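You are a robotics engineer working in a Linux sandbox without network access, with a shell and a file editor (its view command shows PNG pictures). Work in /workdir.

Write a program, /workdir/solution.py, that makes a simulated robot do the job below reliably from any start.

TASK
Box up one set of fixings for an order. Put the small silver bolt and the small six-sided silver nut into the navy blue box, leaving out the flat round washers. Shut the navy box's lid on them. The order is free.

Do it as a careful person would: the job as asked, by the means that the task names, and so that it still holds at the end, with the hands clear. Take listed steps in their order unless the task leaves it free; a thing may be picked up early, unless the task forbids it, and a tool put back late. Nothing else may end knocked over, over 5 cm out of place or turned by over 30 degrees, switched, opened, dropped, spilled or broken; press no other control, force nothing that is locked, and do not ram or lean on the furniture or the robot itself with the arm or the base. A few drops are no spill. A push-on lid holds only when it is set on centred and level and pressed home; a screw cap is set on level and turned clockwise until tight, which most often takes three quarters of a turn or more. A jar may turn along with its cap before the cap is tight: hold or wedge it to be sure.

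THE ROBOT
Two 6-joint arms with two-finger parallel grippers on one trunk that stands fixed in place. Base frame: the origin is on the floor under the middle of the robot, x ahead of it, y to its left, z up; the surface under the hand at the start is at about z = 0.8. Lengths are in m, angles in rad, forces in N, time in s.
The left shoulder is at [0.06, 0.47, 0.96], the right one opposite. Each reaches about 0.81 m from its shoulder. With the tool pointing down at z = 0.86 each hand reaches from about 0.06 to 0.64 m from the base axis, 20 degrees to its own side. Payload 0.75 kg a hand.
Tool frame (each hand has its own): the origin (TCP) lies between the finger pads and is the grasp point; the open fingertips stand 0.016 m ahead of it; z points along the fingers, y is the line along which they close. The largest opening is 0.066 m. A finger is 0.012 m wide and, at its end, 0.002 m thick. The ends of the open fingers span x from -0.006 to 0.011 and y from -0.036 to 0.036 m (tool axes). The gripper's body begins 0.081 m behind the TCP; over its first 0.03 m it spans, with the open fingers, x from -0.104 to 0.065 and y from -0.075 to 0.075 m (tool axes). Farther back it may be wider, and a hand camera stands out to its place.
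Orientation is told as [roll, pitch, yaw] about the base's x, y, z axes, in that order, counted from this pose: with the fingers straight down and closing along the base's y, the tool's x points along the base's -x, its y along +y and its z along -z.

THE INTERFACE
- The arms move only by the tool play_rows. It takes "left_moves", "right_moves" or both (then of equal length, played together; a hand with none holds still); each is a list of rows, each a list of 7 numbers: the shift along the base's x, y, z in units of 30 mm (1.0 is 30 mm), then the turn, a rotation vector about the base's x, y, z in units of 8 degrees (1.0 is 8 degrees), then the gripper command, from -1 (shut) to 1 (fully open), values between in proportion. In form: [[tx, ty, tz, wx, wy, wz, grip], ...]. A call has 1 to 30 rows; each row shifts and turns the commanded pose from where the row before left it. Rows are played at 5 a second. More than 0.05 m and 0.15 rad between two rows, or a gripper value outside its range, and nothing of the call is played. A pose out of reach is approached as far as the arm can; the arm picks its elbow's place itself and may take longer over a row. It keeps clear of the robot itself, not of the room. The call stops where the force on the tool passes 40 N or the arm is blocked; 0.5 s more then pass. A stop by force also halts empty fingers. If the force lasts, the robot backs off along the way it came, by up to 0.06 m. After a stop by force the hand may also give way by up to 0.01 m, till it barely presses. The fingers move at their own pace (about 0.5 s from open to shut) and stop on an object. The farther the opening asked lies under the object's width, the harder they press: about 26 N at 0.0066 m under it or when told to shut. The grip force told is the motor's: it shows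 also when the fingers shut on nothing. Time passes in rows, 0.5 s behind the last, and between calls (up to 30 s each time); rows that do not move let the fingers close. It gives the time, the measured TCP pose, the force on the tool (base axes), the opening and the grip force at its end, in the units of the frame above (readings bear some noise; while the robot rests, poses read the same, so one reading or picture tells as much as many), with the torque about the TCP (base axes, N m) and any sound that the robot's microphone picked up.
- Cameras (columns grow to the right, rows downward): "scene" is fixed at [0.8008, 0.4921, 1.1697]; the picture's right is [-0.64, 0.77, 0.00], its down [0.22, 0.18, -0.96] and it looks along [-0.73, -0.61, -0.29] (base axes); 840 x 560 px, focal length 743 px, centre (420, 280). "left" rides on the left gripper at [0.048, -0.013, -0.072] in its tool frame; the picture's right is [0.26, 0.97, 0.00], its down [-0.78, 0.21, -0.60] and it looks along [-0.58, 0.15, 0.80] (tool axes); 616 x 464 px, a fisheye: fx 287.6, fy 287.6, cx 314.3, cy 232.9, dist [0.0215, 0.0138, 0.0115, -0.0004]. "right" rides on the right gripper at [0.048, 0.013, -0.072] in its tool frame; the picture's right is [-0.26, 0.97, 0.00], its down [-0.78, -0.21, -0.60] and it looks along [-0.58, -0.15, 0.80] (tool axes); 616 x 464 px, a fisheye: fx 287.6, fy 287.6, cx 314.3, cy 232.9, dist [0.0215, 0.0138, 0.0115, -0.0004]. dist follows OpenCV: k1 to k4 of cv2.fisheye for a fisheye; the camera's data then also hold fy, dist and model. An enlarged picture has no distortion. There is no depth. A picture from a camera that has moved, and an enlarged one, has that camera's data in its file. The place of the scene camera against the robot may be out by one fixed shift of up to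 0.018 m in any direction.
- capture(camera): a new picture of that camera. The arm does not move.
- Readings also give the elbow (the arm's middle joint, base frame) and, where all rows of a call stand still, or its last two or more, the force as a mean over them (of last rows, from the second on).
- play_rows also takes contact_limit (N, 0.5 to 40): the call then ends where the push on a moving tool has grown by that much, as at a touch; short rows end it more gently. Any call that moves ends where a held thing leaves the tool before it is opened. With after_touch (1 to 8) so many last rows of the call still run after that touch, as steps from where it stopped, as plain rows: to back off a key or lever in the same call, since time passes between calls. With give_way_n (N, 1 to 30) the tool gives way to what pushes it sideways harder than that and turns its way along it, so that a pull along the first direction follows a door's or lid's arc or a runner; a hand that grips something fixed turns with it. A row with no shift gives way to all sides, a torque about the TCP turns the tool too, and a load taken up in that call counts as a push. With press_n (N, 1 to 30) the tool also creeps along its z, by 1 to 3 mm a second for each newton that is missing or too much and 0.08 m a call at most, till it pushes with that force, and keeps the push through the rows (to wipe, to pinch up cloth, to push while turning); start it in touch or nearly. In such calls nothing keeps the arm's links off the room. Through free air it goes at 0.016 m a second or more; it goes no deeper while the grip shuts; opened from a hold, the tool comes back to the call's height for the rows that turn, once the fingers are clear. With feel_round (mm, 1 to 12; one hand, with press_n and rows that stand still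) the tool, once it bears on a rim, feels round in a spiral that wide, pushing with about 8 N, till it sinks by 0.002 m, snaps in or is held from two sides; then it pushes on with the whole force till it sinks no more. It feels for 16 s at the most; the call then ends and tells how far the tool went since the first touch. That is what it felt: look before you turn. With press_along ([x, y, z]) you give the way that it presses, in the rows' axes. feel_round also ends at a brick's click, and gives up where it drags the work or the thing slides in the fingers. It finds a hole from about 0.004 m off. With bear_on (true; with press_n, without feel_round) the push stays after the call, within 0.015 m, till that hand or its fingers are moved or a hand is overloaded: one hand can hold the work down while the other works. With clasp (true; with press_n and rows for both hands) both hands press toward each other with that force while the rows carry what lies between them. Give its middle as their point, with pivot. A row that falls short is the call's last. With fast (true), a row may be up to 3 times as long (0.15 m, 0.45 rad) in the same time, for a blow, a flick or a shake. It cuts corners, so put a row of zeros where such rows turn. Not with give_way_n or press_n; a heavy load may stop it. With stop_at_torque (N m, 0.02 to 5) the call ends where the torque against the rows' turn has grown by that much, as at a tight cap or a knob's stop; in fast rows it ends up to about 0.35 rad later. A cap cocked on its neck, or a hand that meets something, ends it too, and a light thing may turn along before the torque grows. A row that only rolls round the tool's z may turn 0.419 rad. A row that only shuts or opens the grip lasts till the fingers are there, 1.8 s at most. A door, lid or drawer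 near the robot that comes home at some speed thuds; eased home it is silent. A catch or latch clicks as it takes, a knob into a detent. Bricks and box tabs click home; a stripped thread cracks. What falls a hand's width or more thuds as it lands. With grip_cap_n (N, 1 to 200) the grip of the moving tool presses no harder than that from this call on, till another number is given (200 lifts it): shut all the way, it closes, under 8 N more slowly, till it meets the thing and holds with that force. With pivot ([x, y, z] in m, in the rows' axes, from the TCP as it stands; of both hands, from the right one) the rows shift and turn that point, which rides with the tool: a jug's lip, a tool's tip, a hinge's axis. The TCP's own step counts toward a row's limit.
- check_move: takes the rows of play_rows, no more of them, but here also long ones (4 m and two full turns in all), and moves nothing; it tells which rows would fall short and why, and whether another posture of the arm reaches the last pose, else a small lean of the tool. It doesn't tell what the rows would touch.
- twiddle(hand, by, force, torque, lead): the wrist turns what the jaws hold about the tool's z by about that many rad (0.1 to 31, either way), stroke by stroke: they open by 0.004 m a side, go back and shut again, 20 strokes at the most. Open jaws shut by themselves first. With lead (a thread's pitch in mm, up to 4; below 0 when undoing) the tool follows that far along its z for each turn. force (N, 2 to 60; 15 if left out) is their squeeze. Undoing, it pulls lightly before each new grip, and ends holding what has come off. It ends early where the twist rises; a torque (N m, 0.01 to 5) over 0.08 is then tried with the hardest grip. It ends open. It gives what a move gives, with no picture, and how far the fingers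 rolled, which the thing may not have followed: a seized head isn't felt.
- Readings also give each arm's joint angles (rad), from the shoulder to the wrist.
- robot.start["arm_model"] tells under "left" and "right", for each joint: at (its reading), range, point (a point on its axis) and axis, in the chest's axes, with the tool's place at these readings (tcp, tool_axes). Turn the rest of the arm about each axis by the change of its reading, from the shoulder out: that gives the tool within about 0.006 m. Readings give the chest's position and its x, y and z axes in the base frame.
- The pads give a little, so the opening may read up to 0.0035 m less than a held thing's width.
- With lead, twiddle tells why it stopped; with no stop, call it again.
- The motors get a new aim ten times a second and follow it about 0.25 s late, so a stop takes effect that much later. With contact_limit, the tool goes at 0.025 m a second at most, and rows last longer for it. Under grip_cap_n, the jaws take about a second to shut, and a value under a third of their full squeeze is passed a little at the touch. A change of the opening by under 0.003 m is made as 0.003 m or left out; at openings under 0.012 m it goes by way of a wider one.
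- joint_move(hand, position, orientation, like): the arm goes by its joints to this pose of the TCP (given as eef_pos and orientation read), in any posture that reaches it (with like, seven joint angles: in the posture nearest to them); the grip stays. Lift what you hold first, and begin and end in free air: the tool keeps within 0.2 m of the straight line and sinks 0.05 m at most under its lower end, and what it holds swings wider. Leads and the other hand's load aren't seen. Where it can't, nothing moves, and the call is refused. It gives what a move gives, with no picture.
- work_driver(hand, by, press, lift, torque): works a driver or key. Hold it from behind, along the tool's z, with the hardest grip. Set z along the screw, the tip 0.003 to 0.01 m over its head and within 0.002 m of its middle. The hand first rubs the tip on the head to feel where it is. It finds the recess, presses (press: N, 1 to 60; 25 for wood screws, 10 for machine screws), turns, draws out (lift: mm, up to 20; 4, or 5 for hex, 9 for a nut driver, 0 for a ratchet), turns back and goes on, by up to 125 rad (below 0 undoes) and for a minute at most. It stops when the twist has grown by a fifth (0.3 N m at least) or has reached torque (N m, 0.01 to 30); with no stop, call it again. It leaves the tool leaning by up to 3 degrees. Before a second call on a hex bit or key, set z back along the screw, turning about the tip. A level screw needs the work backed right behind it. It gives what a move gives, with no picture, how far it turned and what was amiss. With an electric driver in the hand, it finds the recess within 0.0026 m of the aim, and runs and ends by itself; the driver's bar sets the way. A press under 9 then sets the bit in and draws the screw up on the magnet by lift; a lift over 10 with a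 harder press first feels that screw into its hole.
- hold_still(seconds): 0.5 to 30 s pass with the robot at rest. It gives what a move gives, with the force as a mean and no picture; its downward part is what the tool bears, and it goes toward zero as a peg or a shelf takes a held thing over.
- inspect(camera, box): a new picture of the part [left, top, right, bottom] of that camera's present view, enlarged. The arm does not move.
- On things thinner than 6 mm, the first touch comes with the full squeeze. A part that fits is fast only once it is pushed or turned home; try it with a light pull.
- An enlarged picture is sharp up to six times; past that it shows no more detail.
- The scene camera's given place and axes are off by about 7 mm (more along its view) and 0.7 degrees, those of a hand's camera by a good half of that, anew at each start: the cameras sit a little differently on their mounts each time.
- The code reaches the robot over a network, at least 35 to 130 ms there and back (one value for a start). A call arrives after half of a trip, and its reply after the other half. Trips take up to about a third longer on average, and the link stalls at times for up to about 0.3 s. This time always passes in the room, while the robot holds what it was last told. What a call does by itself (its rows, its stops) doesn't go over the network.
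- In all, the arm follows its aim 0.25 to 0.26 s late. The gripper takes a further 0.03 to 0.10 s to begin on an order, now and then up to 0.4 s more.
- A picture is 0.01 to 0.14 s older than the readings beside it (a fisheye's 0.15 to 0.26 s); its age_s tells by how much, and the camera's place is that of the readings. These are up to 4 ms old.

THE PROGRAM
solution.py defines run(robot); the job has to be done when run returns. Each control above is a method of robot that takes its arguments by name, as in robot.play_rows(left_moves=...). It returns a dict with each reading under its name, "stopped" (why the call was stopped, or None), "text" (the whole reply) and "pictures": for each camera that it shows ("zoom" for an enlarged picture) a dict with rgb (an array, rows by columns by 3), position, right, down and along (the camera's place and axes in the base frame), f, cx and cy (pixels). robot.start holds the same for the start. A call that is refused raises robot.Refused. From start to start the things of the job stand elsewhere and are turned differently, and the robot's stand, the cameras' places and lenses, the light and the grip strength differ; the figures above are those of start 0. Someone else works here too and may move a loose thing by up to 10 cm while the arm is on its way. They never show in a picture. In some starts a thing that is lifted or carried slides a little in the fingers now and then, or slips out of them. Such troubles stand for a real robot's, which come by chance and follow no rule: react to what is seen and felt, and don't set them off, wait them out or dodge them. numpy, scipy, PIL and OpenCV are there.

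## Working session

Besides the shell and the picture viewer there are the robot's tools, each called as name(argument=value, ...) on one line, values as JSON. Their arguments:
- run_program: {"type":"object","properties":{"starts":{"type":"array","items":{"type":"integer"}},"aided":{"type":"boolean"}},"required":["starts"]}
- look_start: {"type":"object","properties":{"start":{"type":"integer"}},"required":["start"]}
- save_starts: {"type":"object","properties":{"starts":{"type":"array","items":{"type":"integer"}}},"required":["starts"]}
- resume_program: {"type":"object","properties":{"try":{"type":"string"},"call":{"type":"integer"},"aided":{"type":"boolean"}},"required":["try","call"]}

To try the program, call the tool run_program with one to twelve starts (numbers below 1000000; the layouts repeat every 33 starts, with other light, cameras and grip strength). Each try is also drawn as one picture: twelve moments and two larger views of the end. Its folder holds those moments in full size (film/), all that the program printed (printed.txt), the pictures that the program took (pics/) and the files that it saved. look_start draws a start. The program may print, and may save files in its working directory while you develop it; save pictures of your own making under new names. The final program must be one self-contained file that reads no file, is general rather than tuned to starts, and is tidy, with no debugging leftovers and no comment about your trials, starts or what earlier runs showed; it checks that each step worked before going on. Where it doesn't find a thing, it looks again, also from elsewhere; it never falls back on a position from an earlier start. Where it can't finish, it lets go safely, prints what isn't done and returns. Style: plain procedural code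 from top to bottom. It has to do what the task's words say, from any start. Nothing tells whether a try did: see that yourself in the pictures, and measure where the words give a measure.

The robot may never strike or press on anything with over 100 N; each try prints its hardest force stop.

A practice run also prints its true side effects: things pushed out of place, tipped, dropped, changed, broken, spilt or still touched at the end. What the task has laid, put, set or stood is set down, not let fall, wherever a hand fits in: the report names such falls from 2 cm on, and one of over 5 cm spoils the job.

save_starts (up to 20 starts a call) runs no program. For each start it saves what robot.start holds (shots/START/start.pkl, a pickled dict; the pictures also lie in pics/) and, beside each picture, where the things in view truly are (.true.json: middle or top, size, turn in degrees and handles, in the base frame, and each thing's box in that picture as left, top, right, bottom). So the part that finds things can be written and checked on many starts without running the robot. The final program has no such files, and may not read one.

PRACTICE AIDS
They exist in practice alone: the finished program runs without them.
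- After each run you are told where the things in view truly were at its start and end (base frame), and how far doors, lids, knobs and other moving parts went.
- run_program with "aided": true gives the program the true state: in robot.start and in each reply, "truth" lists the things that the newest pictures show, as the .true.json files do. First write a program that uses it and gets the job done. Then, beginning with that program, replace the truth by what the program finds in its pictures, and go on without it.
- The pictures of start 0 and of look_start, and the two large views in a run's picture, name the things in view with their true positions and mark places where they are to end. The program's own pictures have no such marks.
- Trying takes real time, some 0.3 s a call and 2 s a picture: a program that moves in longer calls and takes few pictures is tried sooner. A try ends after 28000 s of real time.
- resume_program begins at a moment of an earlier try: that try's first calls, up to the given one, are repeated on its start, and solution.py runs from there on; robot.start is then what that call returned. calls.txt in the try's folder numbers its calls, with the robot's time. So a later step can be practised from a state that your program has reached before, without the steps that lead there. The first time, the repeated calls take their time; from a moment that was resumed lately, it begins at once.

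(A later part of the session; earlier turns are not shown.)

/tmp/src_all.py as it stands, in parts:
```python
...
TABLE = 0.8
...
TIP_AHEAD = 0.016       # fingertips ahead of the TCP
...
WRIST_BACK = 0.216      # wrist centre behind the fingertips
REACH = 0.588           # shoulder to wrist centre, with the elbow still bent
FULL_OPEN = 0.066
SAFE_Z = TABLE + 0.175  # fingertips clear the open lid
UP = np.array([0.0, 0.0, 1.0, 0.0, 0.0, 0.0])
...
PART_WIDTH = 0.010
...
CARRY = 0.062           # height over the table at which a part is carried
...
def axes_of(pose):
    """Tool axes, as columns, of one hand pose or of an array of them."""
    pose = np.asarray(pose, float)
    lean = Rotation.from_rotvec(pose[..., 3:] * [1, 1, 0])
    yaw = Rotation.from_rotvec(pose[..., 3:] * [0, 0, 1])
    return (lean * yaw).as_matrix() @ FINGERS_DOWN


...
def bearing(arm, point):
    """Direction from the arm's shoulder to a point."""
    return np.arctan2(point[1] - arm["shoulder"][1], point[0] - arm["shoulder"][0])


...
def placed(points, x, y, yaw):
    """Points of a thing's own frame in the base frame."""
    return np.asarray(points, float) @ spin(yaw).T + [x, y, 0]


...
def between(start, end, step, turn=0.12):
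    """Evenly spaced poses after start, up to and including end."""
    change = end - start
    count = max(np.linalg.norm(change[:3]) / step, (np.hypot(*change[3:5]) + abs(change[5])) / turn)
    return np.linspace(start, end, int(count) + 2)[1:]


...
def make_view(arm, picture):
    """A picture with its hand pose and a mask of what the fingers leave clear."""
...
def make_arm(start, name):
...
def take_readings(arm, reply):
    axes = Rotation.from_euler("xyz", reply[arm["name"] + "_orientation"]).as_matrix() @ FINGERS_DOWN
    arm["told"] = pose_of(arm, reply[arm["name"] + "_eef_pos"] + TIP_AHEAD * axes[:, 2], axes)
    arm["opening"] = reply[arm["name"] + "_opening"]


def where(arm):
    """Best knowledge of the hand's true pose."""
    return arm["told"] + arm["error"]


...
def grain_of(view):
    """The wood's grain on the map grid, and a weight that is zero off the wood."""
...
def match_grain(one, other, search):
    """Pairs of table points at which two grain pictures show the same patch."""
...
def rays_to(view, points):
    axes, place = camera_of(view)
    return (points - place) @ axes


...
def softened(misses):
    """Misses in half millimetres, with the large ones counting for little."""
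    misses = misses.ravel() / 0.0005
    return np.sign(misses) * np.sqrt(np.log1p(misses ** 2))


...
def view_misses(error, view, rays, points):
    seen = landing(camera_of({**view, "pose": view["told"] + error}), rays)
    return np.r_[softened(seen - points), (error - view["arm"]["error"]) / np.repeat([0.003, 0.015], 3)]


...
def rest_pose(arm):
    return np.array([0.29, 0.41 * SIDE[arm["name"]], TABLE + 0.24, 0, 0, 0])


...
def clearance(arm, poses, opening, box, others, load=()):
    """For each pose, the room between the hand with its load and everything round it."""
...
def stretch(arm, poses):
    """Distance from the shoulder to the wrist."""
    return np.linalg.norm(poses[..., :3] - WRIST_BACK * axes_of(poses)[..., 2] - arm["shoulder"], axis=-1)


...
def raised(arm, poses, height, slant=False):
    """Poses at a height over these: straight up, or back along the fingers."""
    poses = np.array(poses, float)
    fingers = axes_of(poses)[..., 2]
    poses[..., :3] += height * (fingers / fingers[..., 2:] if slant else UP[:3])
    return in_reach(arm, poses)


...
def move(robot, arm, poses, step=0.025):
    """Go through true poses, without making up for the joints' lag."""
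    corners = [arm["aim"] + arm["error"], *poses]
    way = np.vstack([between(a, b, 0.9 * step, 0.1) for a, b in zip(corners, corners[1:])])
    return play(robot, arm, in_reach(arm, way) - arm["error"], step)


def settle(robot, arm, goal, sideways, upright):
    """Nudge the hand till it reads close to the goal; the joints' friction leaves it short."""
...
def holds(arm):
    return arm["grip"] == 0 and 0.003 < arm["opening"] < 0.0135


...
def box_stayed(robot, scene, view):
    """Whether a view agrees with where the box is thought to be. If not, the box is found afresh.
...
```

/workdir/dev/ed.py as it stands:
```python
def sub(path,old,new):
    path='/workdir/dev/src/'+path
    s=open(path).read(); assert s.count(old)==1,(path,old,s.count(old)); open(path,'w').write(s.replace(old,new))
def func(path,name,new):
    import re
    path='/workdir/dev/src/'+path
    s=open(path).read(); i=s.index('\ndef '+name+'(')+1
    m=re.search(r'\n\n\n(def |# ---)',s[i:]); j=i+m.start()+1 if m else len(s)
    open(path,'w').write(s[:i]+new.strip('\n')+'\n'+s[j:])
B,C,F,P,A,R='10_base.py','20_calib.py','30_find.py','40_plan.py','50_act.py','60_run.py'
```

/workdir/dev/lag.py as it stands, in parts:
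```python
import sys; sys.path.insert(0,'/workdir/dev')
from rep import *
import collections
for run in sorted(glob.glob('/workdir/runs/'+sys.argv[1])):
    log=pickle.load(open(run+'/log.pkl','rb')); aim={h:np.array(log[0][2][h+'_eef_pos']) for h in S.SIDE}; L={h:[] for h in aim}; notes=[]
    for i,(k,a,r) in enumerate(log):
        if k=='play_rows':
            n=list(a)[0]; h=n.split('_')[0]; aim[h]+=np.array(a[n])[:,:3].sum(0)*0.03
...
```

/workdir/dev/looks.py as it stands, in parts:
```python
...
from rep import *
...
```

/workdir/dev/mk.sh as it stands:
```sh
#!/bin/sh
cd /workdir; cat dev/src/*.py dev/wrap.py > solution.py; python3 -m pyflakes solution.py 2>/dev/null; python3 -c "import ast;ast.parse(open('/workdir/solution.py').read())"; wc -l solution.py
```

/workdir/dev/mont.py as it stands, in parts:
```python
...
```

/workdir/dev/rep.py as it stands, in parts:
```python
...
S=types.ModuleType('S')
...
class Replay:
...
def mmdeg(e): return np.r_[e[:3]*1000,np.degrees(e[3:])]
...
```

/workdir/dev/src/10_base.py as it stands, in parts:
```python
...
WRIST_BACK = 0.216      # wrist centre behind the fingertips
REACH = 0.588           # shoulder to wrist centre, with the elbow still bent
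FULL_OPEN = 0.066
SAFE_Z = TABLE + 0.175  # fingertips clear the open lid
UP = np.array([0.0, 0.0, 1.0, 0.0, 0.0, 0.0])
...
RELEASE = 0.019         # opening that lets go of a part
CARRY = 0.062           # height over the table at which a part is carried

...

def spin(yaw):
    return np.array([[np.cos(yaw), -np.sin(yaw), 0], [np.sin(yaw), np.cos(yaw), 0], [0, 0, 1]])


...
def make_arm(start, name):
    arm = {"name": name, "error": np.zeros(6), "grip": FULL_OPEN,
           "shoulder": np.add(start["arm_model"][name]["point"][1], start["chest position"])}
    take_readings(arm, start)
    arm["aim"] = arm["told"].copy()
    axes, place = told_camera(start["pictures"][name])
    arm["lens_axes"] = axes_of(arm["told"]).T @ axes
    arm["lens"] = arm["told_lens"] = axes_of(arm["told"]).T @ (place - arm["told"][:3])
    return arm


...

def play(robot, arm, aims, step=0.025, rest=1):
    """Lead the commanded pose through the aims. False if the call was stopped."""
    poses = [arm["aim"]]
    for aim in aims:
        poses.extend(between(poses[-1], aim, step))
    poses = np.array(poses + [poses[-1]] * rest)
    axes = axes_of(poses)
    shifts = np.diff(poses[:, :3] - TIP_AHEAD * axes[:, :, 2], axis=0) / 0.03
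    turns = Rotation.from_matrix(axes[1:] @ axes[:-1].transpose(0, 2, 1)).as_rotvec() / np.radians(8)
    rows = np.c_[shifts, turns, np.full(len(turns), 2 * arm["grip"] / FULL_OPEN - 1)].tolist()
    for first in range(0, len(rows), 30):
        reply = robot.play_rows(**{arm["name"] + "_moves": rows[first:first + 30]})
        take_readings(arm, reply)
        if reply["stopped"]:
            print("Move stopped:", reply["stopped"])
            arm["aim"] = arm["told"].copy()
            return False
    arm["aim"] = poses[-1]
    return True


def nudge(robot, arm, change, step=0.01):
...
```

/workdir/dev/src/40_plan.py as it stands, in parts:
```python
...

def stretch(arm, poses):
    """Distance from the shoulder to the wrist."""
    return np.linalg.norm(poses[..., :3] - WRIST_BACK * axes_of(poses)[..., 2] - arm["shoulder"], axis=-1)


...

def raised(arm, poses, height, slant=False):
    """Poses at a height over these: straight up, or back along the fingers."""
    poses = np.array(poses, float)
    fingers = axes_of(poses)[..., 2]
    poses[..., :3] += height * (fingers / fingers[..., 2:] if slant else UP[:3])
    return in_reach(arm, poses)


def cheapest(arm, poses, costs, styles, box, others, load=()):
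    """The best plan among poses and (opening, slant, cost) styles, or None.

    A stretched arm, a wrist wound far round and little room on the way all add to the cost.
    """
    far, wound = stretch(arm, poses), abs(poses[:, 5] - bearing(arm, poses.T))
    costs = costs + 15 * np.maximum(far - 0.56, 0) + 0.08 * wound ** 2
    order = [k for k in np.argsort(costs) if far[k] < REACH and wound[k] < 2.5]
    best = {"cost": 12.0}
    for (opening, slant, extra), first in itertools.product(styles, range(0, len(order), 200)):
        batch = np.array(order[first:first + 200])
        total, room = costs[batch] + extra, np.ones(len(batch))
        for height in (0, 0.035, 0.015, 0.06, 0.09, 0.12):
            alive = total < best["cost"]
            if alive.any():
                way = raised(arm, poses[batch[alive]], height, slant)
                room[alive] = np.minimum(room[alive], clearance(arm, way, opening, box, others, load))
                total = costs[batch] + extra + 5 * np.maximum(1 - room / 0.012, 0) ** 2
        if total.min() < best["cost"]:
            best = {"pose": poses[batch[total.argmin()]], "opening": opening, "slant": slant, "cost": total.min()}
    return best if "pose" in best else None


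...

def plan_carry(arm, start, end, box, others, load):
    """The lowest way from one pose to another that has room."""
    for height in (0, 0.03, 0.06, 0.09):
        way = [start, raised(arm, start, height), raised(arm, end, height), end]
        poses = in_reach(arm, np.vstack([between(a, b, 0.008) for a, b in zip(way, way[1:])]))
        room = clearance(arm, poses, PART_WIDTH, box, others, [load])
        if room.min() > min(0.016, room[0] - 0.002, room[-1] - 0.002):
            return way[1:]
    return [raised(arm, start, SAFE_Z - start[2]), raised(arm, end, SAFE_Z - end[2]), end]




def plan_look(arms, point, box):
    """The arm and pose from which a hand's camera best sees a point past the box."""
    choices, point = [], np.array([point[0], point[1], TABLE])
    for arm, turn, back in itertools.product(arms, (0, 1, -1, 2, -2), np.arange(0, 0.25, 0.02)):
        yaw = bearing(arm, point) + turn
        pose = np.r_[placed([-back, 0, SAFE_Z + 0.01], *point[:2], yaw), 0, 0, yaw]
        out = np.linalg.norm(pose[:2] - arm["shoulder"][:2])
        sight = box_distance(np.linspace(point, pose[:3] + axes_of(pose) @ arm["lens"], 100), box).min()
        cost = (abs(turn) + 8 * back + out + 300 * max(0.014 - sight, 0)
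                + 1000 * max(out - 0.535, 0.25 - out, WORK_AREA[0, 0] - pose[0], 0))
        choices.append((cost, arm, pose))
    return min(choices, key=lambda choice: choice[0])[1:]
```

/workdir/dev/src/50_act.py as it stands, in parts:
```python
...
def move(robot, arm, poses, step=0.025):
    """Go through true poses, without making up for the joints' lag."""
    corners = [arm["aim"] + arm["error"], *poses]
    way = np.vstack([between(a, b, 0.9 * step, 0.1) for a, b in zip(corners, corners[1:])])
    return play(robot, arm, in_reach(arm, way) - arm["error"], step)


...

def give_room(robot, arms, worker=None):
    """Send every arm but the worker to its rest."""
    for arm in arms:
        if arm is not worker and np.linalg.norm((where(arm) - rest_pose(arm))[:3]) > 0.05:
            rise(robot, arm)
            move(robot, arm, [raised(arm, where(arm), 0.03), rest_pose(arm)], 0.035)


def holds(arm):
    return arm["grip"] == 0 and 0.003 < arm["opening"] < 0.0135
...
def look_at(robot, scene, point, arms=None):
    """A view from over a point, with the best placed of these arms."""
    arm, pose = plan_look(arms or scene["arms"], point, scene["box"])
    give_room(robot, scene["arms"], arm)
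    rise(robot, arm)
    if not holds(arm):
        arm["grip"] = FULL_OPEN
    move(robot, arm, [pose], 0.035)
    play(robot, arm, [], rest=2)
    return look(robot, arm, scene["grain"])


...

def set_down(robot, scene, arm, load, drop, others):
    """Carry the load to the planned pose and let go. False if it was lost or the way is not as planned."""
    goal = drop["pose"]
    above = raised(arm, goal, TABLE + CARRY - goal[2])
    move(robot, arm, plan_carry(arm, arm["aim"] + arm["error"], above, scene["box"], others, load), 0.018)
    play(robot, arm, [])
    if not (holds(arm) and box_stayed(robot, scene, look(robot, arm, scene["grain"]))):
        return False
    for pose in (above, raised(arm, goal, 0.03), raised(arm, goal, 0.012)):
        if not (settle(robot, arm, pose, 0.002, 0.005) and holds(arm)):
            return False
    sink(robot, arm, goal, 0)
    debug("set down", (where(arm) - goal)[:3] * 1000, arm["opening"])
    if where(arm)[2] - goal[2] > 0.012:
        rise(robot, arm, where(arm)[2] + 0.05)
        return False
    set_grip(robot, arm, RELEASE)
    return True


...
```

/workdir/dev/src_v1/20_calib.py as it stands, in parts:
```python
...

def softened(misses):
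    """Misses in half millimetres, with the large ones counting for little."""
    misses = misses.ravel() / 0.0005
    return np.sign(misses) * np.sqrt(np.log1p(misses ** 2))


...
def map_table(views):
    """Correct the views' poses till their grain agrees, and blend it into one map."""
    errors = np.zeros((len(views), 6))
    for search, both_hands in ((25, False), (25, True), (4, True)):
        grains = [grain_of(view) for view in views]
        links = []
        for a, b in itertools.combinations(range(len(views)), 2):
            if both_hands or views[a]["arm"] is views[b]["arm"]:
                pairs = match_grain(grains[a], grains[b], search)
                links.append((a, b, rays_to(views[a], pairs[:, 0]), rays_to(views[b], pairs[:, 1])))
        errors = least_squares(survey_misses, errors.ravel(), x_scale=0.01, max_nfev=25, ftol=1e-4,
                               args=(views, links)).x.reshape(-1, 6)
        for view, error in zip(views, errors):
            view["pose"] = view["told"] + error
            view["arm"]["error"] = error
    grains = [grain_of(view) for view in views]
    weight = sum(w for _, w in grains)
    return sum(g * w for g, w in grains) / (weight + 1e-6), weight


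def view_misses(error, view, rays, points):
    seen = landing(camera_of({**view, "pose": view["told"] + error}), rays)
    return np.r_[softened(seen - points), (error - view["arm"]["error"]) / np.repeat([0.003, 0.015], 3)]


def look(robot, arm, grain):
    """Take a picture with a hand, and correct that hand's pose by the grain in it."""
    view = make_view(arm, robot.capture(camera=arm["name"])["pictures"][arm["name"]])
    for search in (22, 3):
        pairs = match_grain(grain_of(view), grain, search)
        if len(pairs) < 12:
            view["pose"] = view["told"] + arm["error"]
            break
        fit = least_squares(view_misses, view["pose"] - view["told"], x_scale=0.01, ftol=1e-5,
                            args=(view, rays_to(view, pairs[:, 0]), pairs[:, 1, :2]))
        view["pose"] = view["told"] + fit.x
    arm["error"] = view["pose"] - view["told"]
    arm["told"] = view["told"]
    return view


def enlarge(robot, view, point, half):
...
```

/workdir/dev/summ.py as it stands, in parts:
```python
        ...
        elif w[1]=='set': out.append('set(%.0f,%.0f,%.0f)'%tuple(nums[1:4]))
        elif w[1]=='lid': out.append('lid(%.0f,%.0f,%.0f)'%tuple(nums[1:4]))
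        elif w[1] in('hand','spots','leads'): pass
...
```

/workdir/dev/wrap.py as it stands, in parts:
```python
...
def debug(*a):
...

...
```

```bash
cd /workdir; python3 dev/lag.py '009_*' 130 | cut -c1-330;  python3 dev/lag.py '012_*' 130 | cut -c1-330; cat > /tmp/a.py <<'E'
import sys; sys.path.insert(0,'/workdir/dev')
from rep import *
from scipy.spatial.transform import Rotation as Ro
np.set_printoptions(precision=3)
for run in sorted(glob.glob('runs/012_*')+glob.glob('runs/009_*')):
  log=pickle.load(open(run+'/log.pkl','rb')); st=log[0][2]
  if run.endswith('11'): print(st['arm_model']['left']['range']); print([l for l in log[67][2]['text'].split('\n') if 'reach' in l or 'command' in l])
  arms={h:S.make_arm(st,h) for h in S.SIDE}; aim={h:np.array(st[h+'_eef_pos']) for h in arms}; ax={h:S.axes_of(arms[h]['told']) for h in arms}; mx=0; J=[]
  for i,(k,a,r) in enumerate(log):
    if k=='play_rows':
        n=list(a)[0]; h=n.split('_')[0]; ss=[]
        for row in np.array(a[n]):
            aim[h]+=row[:3]*0.03; ax[h]=Ro.from_rotvec(row[3:6]*np.radians(8)).as_matrix()@ax[h]
            ss.append(np.linalg.norm(aim[h]-0.2*ax[h][:,2]-arms[h]['shoulder']))
        S.take_readings(arms[h],r); J.append(r[h+'_joint angles'])
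        if run.endswith('11') and 61<=i<=67: print(i,np.array(ss)[[0,-1]],max(ss),S.stretch(arms[h],arms[h]['told']),r[h+'_joint angles'])
        if 'out of reach' in r['text']: break
        mx=max(mx,*ss)
  print(run[5:],round(mx,4),np.min(J,0)[3:6],np.max(J,0)[3:6])
E
python3 /tmp/a.py; sed 's/  */ /g; s/\. / /g' /tmp/l11.txt | sed -n '1,5p;15,22p'
```

```text
009_start0 {'left': [-31.0, 2.0, 12.0], 'right': [-24.0, 3.0, 11.0]} []
009_start2 {'left': [-33.0, 1.0, 10.0], 'right': [-24.0, -0.0, 9.0]} []
009_start3 {'left': [-32.0, 2.0, 11.0], 'right': [-25.0, -0.0, 10.0]} []
009_start4 {'left': [-36.0, 2.0, 9.0], 'right': [-23.0, -1.0, 5.0]} []
009_start6 {'left': [-26.0, 1.0, 9.0], 'right': [-9.0, 2.0, 4.0]} []
009_start7 {'left': [-15.0, -1.0, 7.0], 'right': [-26.0, -3.0, 18.0]} []
012_start10 {'left': [-30.0, 4.0, 14.0], 'right': [-20.0, 1.0, 8.0]} []
012_start11 {'left': [-72.0, -22.0, 9.0], 'right': [-106.0, -1.0, 73.0]} [(67, 'left hand out of reach, approached as far as the arm can: row 1 (row 1: the arm is stretched; short by 0.014 m and 0.0 rad)'), (71, 'left hand out of reach, approached as far as the arm can: row 1 (row 1: the arm is stretched; short by 0.014 m and 0.
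012_start12 {'left': [-32.0, 2.0, 8.0], 'right': [-33.0, -0.0, 7.0]} []
012_start13 {'left': [-32.0, -0.0, 11.0], 'right': [-25.0, 2.0, 12.0]} []
012_start14 {'left': [-12.0, 5.0, 6.0], 'right': [-33.0, -1.0, 8.0]} []
012_start8 {'left': [-23.0, 2.0, 11.0], 'right': [-30.0, -0.0, 5.0]} []
012_start9 {'left': [-6.0, 6.0, 9.0], 'right': [-30.0, -2.0, 8.0]} []
009_start0 0.5939 [ 0.646 -0.045  0.695] [2.239 0.258 1.759]
009_start2 0.5924 [ 0.606 -0.01   0.794] [1.976 0.066 1.805]
009_start3 0.5906 [ 0.667 -0.253  0.906] [1.979 0.059 1.768]
009_start4 0.5906 [ 0.74  -0.002  0.871] [1.969 0.442 1.754]
009_start6 0.5953 [ 0.579 -0.445  1.363] [1.981 0.375 1.955]
009_start7 0.5923 [ 0.599 -0.23   0.86 ] [1.974 0.225 1.789]
012_start10 0.5833 [ 0.696 -0.079  0.768] [1.981 0.14  1.765]
[[-3.05433, 3.05433], [-1.81514, 1.22173], [0.0, 0.0], [0.03491, 3.10669], [-3.05433, 3.05433], [-1.8326, 2.19911], [-3.05433, 3.05433]]
['left hand out of reach, approached as far as the arm can: row 1 (row 1: the arm is stretched; short by 0.014 m and 0.0 rad)']
61 [0.391 0.594] 0.593946585890511 0.5962634897185555 [1.201, 0.791, 0.0, 0.55, 0.038, 1.908, 0.026]
62 [0.594 0.594] 0.593946585890511 0.5963490226665144 [1.201, 0.791, 0.0, 0.548, 0.038, 1.909, 0.026]
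64 [0.587 0.594] 0.593572953991537 0.5989322461819446 [0.621, 0.81, 0.0, 0.504, -0.035, 1.957, -1.377]
65 [0.594 0.594] 0.593572953991537 0.59881012580678 [0.62, 0.81, 0.0, 0.504, -0.033, 1.957, -1.381]
67 [0.606 0.392] 0.6061219241043136 0.6058313402219754 [0.62, 0.908, 0.0, 0.257, -0.024, 2.103, -1.382]
012_start11 0.5939 [ 0.257 -0.166  1.059] [1.993 0.091 2.103]
012_start12 0.5919 [ 0.67  -0.033  0.99 ] [2.004 0.15  1.758]
012_start13 0.5945 [ 0.623 -0.101  0.915] [2.023 0.204 1.778]
012_start14 0.5952 [ 0.644 -0.279  1.018] [1.986 0.044 1.756]
012_start8 0.5971 [ 0.565 -0.239  0.935] [2.019 0.12  1.829]
012_start9 0.5943 [ 0.555 -0.353  0.918] [2.197 0.038 1.843]
survey r [ 330 -129 1016 -1 1 0.] [ 2 2.9 1.2 0.4 3.2 -5 ]
survey r [ 262 -121 1034 -1 0 -0.] [ 2.3 1.9 1.1 -0.1 3.2 -5 ]
survey r [ 409 -123 1021 0 -0 -0.] [ 1.8 3.4 1.2 0.7 3.1 -4.6]
survey r [ 440 -280 993 -0 1 -0.] [ 0.3 7.2 0.5 1.9 2.8 -5.3]
survey r [ 293 -411 1044 1 0 -0.] [ 0.9 11.7 -0.7 2.5 2.3 -5 ]
30 l [84, 85] [354 115 812 4 4 3.] [ -3.4 -10.3 -0.9 -3.8 -4.4 -2.7]
43 l [74, 85] [331 -18 864 -4 -8 -44.] [ -7.6 -11 3.6 -5 -3.2 -2.9]
59 r [7] [307 -66 985 -2 -1 64.] [ 0.9 11.7 -0.7 2.5 2.3 -5 ]
63 l [84, 84] [242 -22 983 5 4 -68.] [-6.4 -9.4 -1.3 -5.3 -2.9 -1.8]
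66 l [8] [ 488 172 986 6 5 -114.] [-6.4 -9.4 -1.3 -5.3 -2.9 -1.8]
70 r [3] [238 -65 987 -2 -1 71.] [ 0.9 11.7 -0.7 2.5 2.3 -5 ]
75 r [77, 85] [ 396 -118 987 -3 -1 115.] [ 6 -1.4 0.8 1 3.5 -4.9]
79 l [85, 100] [334 14 969 6 6 -98.] [ 1.4 -11.9 -0.4 -4.6 -3.8 -2.4]
```

```bash
cd /workdir; cat > /tmp/a.py <<'E'
import sys; sys.path.insert(0,'/workdir/dev')
from rep import *
np.set_printoptions(precision=3)
D=[]
for run in sorted(glob.glob('runs/012_*')+glob.glob('runs/009_*[06]')):
  log=pickle.load(open(run+'/log.pkl','rb')); st=log[0][2]
  arms={h:S.make_arm(st,h) for h in S.SIDE}
  for i,(k,a,r) in enumerate(log):
    if k=='play_rows':
        h=list(a)[0].split('_')[0]; arm=arms[h]; S.take_readings(arm,r); p=arm['told']; z=S.axes_of(p)[:,2]
        w=p[:3]-S.WRIST_BACK*z-arm['shoulder']; far=np.linalg.norm(w)
        D.append((far,np.arccos(w@z/far),r[h+'_joint angles'][5],r[h+'_joint angles'][1]))
D=np.array(D); print(arm['shoulder'],D.min(0),D.max(0))
for L in(0.607,0.61,0.615):
    e=D[:,2]-(D[:,1]-np.arccos(np.minimum(D[:,0]/L,1))); print(L,np.percentile(e,[0,10,50,90,100]), np.percentile(e[D[:,2]>1.7],[0,50,100]))
print(np.array(st['arm_model']['left']['point']))
E
python3 /tmp/a.py; python3 dev/looks.py 012_start12 20 | sed 's/  */ /g; s/\. / /g'
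```

```text
[ 0.06 -0.47  0.96] [ 0.316  1.184  0.695 -0.459] [0.606 2.525 2.119 1.089]
0.607 [-0.016 -0.009 -0.001  0.011  0.061] [-0.001  0.005  0.061]
0.61 [-0.013 -0.005  0.009  0.029  0.116] [0.012 0.023 0.116]
0.615 [-0.008  0.002  0.024  0.055  0.172] [0.033 0.05  0.172]
[[ 0.06   0.47  -0.048]
 [ 0.06   0.47   0.   ]
 [ 0.06   0.47   0.   ]
 [ 0.161  0.267  0.206]
 [ 0.248  0.092  0.248]
 [ 0.292  0.005  0.27 ]
 [ 0.291  0.006  0.165]]
survey r [ 304 -181 1107 -0 0 0.] [ 0.6 -1.8 -0.7 -0.3 1.9 1.9]
survey r [ 260 -129 1047 1 -0 0.] [ 1.4 -3 -0.3 -0.6 1.8 1.7]
survey r [ 407 -129 1019 0 -0 -0.] [-0.1 -2.2 0.1 -0.1 1.9 1.8]
survey r [ 439 -279 990 -0 1 -0.] [-1.4 0 0.2 0.5 1.8 1.5]
survey r [ 293 -409 1040 0 0 -0.] [-0.2 3.1 -0.9 0.9 1.7 1.7]
survey l [ 267 113 1063 1 0 -0.] [ 0.9 2.7 -0.9 0.4 1.6 0.3]
survey l [ 261 64 1043 0 0 0.] [ 1.2 3.3 -0.7 0.5 1.6 0.3]
survey l [ 407 101 1022 -0 -0 0.] [-0.5 2 -1.3 0.1 1.6 0.2]
survey l [441 279 991 0 2 0.] [-1.3 -1.1 -1.1 -0.4 1.5 0.5]
survey l [ 291 410 1041 -0 0 0.] [-0.5 -3.1 -1.4 -0.7 1.3 0.4]
19 l [95, 97] [402 85 986 0 -0 -49.] [ 0.6 4.5 -1.5 0.1 1.4 0.3]
23 r [82, 75] [417 58 973 24 -9 61.] [ 2.8 -7.3 -2.1 -0.1 1.4 1.4]
```

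```bash
cd /workdir/dev; python3 - <<'E'
from ed import *
import re
sub(B,'''REACH = 0.588           # shoulder to wrist centre, with the elbow still bent
''','''ARM_LENGTH = 0.607      # shoulder to wrist centre
WRIST_BEND = 2.2        # the wrist's limit
''')
sub(B,'SAFE_Z = TABLE + 0.175  # fingertips clear the open lid','SAFE_Z = TABLE + 0.19   # fingertips clear the open lid, even when the arm sags')
s=open('src/'+P).read(); i=s.index('def stretch'); j=s.index('def raised'); open('src/'+P,'w').write(s[:i]+s[j:])
sub(B,'''def spin(yaw):''','''def strain(arm, poses):
    """How far (rad) the hand has to lean out to keep elbow and wrist within their limits; below 0 it is spare."""
    fingers = axes_of(poses)[..., 2]
    wrist = poses[..., :3] - WRIST_BACK * fingers - arm["shoulder"]
    far = np.linalg.norm(wrist, axis=-1)
    bend = np.arccos((wrist * fingers).sum(-1) / far) - np.arccos(np.minimum(far / ARM_LENGTH, 0.97))
    return np.maximum((far - ARM_LENGTH) / WRIST_BACK, (bend - WRIST_BEND) / 2)


def in_reach(arm, poses, spare=0.1):
    """The poses, leant away from the shoulder as far as the arm needs to get there."""
    poses = np.array(poses, float)
    ahead = bearing(arm, poses.T)
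    for _ in range(6):
        more = np.clip(strain(arm, poses) + spare, 0, 0.15)
        poses[..., 3] += more * np.sin(ahead)
        poses[..., 4] -= more * np.cos(ahead)
    return poses


def spin(yaw):''')
sub(B,'"error": np.zeros(6), "grip": FULL_OPEN,','"error": np.zeros(6), "errors seen": [], "grip": FULL_OPEN,')
func(B,'play','''
def play(robot, arm, aims, step=0.025, rest=1):
    """Lead the commanded pose through the aims. False if the hand does not follow."""
    poses = [arm["aim"]]
    for aim in aims:
        poses.extend(in_reach(arm, between(poses[-1], aim, step), 0.045))
    poses = np.array(poses + [poses[-1]] * rest)
    axes = axes_of(poses)
    shifts = np.diff(poses[:, :3] - TIP_AHEAD * axes[:, :, 2], axis=0) / 0.03
    turns = Rotation.from_matrix(axes[1:] @ axes[:-1].transpose(0, 2, 1)).as_rotvec() / np.radians(8)
    rows = np.c_[shifts, turns, np.full(len(turns), 2 * arm["grip"] / FULL_OPEN - 1)].tolist()
    for first in range(0, len(rows), 30):
        reply = robot.play_rows(**{arm["name"] + "_moves": rows[first:first + 30]})
        take_readings(arm, reply)
        if reply["stopped"] or "out of reach" in reply["text"]:
            print("A move fell short:", reply["stopped"] or "out of reach")
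            arm["aim"] = arm["told"].copy()
            return False
    arm["aim"] = poses[-1]
    return np.linalg.norm((arm["aim"] - arm["told"])[:3]) < 0.05
''')
sub(B,'''def play(''','''def note_error(view):
    view["arm"]["error"] = view["pose"] - view["told"]
    view["arm"]["errors seen"].append((view["pose"][:2], view["arm"]["error"]))


def expect_error(arm, pose):
    """Take on the error of the readings that was seen nearest to a pose, the newest by preference."""
    places, errors = zip(*arm["errors seen"])
    age = 1 - 0.5 ** np.arange(len(places))[::-1]
    arm["error"] = errors[np.argmin(np.linalg.norm(places - pose[:2], axis=1) + 0.06 * age)]


def play(''')
# calibration
sub(C,'''def softened(misses):
    """Misses in half millimetres, with the large ones counting for little."""
    misses = misses.ravel() / 0.0005''','''def softened(misses, unit=0.0005):
    """Misses in a unit, with the large ones counting for little."""
    misses = misses.ravel() / unit''')
sub(C,'''            view["arm"]["error"] = error
''','''    for view in views:
        note_error(view)
''')
sub(C,'def view_misses(error, view, rays, points):','def view_misses(error, view, rays, points, unit):')
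sub(C,'softened(seen - points),','softened(seen - points, unit),')
func(C,'look','''
def look(robot, arm, grain):
    """Take a picture with a hand, and correct that hand's pose by the grain in it."""
    view = make_view(arm, robot.capture(camera=arm["name"])["pictures"][arm["name"]])
    arm["told"], fitted = view["told"], dict(view)
    for search, unit in ((40, 0.003), (8, 0.0005), (3, 0.0005)):
        pairs = match_grain(grain_of(fitted), grain, search)
        if len(pairs) < 15:
            debug("NO GRAIN", search, len(pairs))
            return view
        fit = least_squares(view_misses, fitted["pose"] - view["told"], x_scale=0.01, ftol=1e-5,
                            args=(view, rays_to(fitted, pairs[:, 0]), pairs[:, 1, :2], unit))
        fitted["pose"] = view["told"] + fit.x
    note_error(fitted)
    return fitted
''')
# planning
sub(P,'''    far, wound = stretch(arm, poses), abs(poses[:, 5] - bearing(arm, poses.T))
    costs = costs + 15 * np.maximum(far - 0.56, 0) + 0.08 * wound ** 2
    order = [k for k in np.argsort(costs) if far[k] < REACH and wound[k] < 2.5]
''','''    spare, wound = -strain(arm, poses), abs(poses[:, 5] - bearing(arm, poses.T))
    costs = costs + 4 * np.maximum(0.22 - spare, 0) + 0.08 * wound ** 2
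    order = [k for k in np.argsort(costs) if spare[k] > 0.1 and wound[k] < 2.5]
''')
sub(P,'placed([-back, 0, SAFE_Z + 0.01]','placed([-back, 0, SAFE_Z]')
sub(P,'out - 0.535','out - 0.53')
# acting
sub(A,'''    corners = [arm["aim"] + arm["error"], *poses]
''','''    expect_error(arm, poses[-1])
    corners = [arm["aim"] + arm["error"], *poses]
''')
func(A,'rise','''
def rise(robot, arm, height=SAFE_Z, slant=False):
    """Lift the hand, slowly at first."""
    pose = where(arm)
    if pose[2] < height - 0.03:
        top = raised(arm, pose, height - pose[2], slant)
        move(robot, arm, [raised(arm, pose, 0.03, slant)], 0.01)
        move(robot, arm, [top], 0.02)
        if where(arm)[2] < height - 0.03 and not settle(robot, arm, top, 0.01, 0.01):
            raise RuntimeError(f"the {arm['name']} hand does not come up")
''')
func(A,'give_room','''
def give_room(robot, arms, worker=None):
    """Send every arm but the worker to its rest."""
    for arm in arms:
        if arm is not worker and np.linalg.norm((where(arm) - rest_pose(arm))[:3]) > 0.05:
            rise(robot, arm)
            if not any(move(robot, arm, [rest_pose(arm)], step) for step in (0.035, 0.015)):
                raise RuntimeError(f"the {arm['name']} hand does not get out of the way")
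''')
sub(A,'''def set_down(''','''def carry(robot, scene, arm, way):
    """Follow a way in stages, making up for the arm's sag. False if the part is lost or the box has moved."""
    start, sag = way[0], 0.0
    for stage in np.array_split(way, len(way) // 10 + 1):
        if where(arm)[2] < start[2] - 0.005 and not settle(robot, arm, start, 0.005, 0.005):
            return False
        sag = max(sag, arm["aim"][2] - arm["told"][2])
        if not (holds(arm) and move(robot, arm, stage + sag * UP) and holds(arm)):
            return False
        if not box_stayed(robot, scene, look(robot, arm, scene["grain"])):
            return False
        start = stage[-1]
        debug("stage", (where(arm) - start)[:3] * 1000, sag * 1000)
    return True


def set_down(''')
sub(A,'''    move(robot, arm, plan_carry(arm, arm["aim"] + arm["error"], above, scene["box"], others, load), 0.018)
    play(robot, arm, [])
    if not (holds(arm) and box_stayed(robot, scene, look(robot, arm, scene["grain"]))):
        return False
''','''    give_room(robot, scene["arms"], arm)
    start = raised(arm, where(arm), max(TABLE + CARRY - where(arm)[2], 0))
    if not carry(robot, scene, arm, plan_carry(arm, start, above, scene["box"], others, load)):
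        return False
''')
func(P,'plan_carry','''
def plan_carry(arm, start, end, box, others, load):
    """The poses along the lowest way from one pose to another that has room."""
    for height in np.linspace(TABLE + CARRY, SAFE_Z, 10):
        corners = [start, *(raised(arm, pose, max(height - pose[2], 0)) for pose in (start, end)), end]
        way = in_reach(arm, np.vstack([between(a, b, 0.01, 0.08) for a, b in zip(corners, corners[1:])]))
        room = clearance(arm, way, PART_WIDTH, box, others, [load])
        if room.min() > min(0.014, room[0] - 0.002, room[-1] - 0.002):
            break
    return way
''')
sub(B,'CARRY = 0.062 ','CARRY = 0.055 ')
sub(C,'''    view = make_view(arm, robot.capture(camera=arm["name"])["pictures"][arm["name"]])
    arm["told"], fitted''','''    view = make_view(arm, robot.capture(camera=arm["name"])["pictures"][arm["name"]])
    arm["told"], fitted''')
E
sed -i "s/        elif w\[1\]=='lid'/        elif w[1]=='stage': out.append('s(%.0f,%.0f,%.0f)'%tuple(nums[1:4]))\n        elif w[1]=='lid'/" summ.py
cd ..; dev/mk.sh; grep -n "stretch(\|REACH\|SAFE_Z" dev/src/*; cat > /tmp/a.py <<'E'
import sys; sys.path.insert(0,'/workdir/dev')
from rep import *
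S.debug=print
for run in ('runs/012_start8','runs/012_start9','runs/012_start11'):
    o=pickle.load(open(run+'/looks.pkl','rb')); R=Replay(run)
    for i,before,v in o['looks']:
        a={**before,'errors seen':[]}; R.i=i-1; t=time.time(); w=S.look(R,a,o['grain'])
        d=mmdeg(w['pose']-v['pose'])
        if abs(d).max()>0.5: print(run[-2:],i,mmdeg(a['error']),d,round(time.time()-t,1))
E
python3 /tmp/a.py | sed 's/  */ /g'
```

```text
1233 solution.py
dev/src/10_base.py:24:SAFE_Z = TABLE + 0.19   # fingertips clear the open lid, even when the arm sags
dev/src/40_plan.py:146:    for height in np.linspace(TABLE + CARRY, SAFE_Z, 10):
dev/src/40_plan.py:160:        pose = np.r_[placed([-back, 0, SAFE_Z], *point[:2], yaw), 0, 0, yaw]
dev/src/50_act.py:46:def rise(robot, arm, height=SAFE_Z, slant=False):
dev/src/50_act.py:178:    move(robot, arm, [raised(arm, goal, SAFE_Z - TABLE, slant)], 0.035)
dev/src/50_act.py:220:    if where(arm)[2] < SAFE_Z - 0.03:
dev/src/50_act.py:292:    move(robot, arm, [raised(arm, poses[0], SAFE_Z - behind[2])], 0.035)
t8 59 [ 5.5 -9.3 -0. -2. 3.2 -1.2] [ 7.7 -16.5 0.7 -2.7 -0.5 0.1] 0.7
t8 70 [ 7. -9.7 0.3 -2.4 2.9 -1.4] [ 9.3 -16.8 1. -3.1 -0.7 -0.2] 0.6
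t8 73 [ 3.4 -8. -0.2 -1.7 3.3 -1.2] [ 5.6 -15.2 0.5 -2.4 -0.4 0.1] 0.6
t8 76 [ 5.3 -9.1 0.2 -2.1 3.2 -1.2] [ 7.5 -16.3 0.9 -2.7 -0.5 0.1] 0.6
t8 91 [ 7.6 -10.1 0.2 -2.5 2.9 -1.4] [ 9.8 -17.3 0.9 -3.2 -0.8 -0.1] 0.6
t8 94 [ 3.7 -8.7 -0.3 -1.8 3.3 -1.2] [ 6. -15.9 0.5 -2.5 -0.4 0.1] 0.6
t8 102 [ 4.1 -8.7 -6.2 -2.3 3. -1.8] [ 6.3 -15.9 -5.5 -3. -0.7 -0.5] 0.6
t8 104 [ 4.9 -9.7 -4.8 -2.5 2.8 -2.1] [ 1.5 2.6 -5.8 -2.7 -0.7 -0.6] 0.7
t9 23 [ 5.7 -12.2 -6.7 -3. 3.5 0.8] [ 5.9 -17.8 -5.5 -4.2 -1. -0.9] 0.5
t9 34 [ 2.5 -6.9 -0.3 -1.7 4.2 1.1] [ 2.7 -12.6 0.9 -2.8 -0.3 -0.6] 0.5
11 59 [ 3.9 -1.8 1.7 0.1 3.4 -5.1] [ 3. -13.5 2.4 -2.4 1. -0.1] 0.6
11 66 [ 8.7 -6.4 -0.7 -2.6 -5.4 -2.9] [15.2 3. 0.6 2.7 -2.5 -1.1] 0.6
11 70 [ 4.8 -3.2 1.9 -0.3 3.3 -5.3] [ 3.9 -14.9 2.6 -2.8 1. -0.3] 0.6
```

```bash
cd /workdir/dev; python3 - <<'E'
from ed import *
sub(C,'((25, False), (25, True), (4, True))','((32, False), (32, True), (4, True))')
E
cd ..; dev/mk.sh
```

```text
1233 solution.py
```

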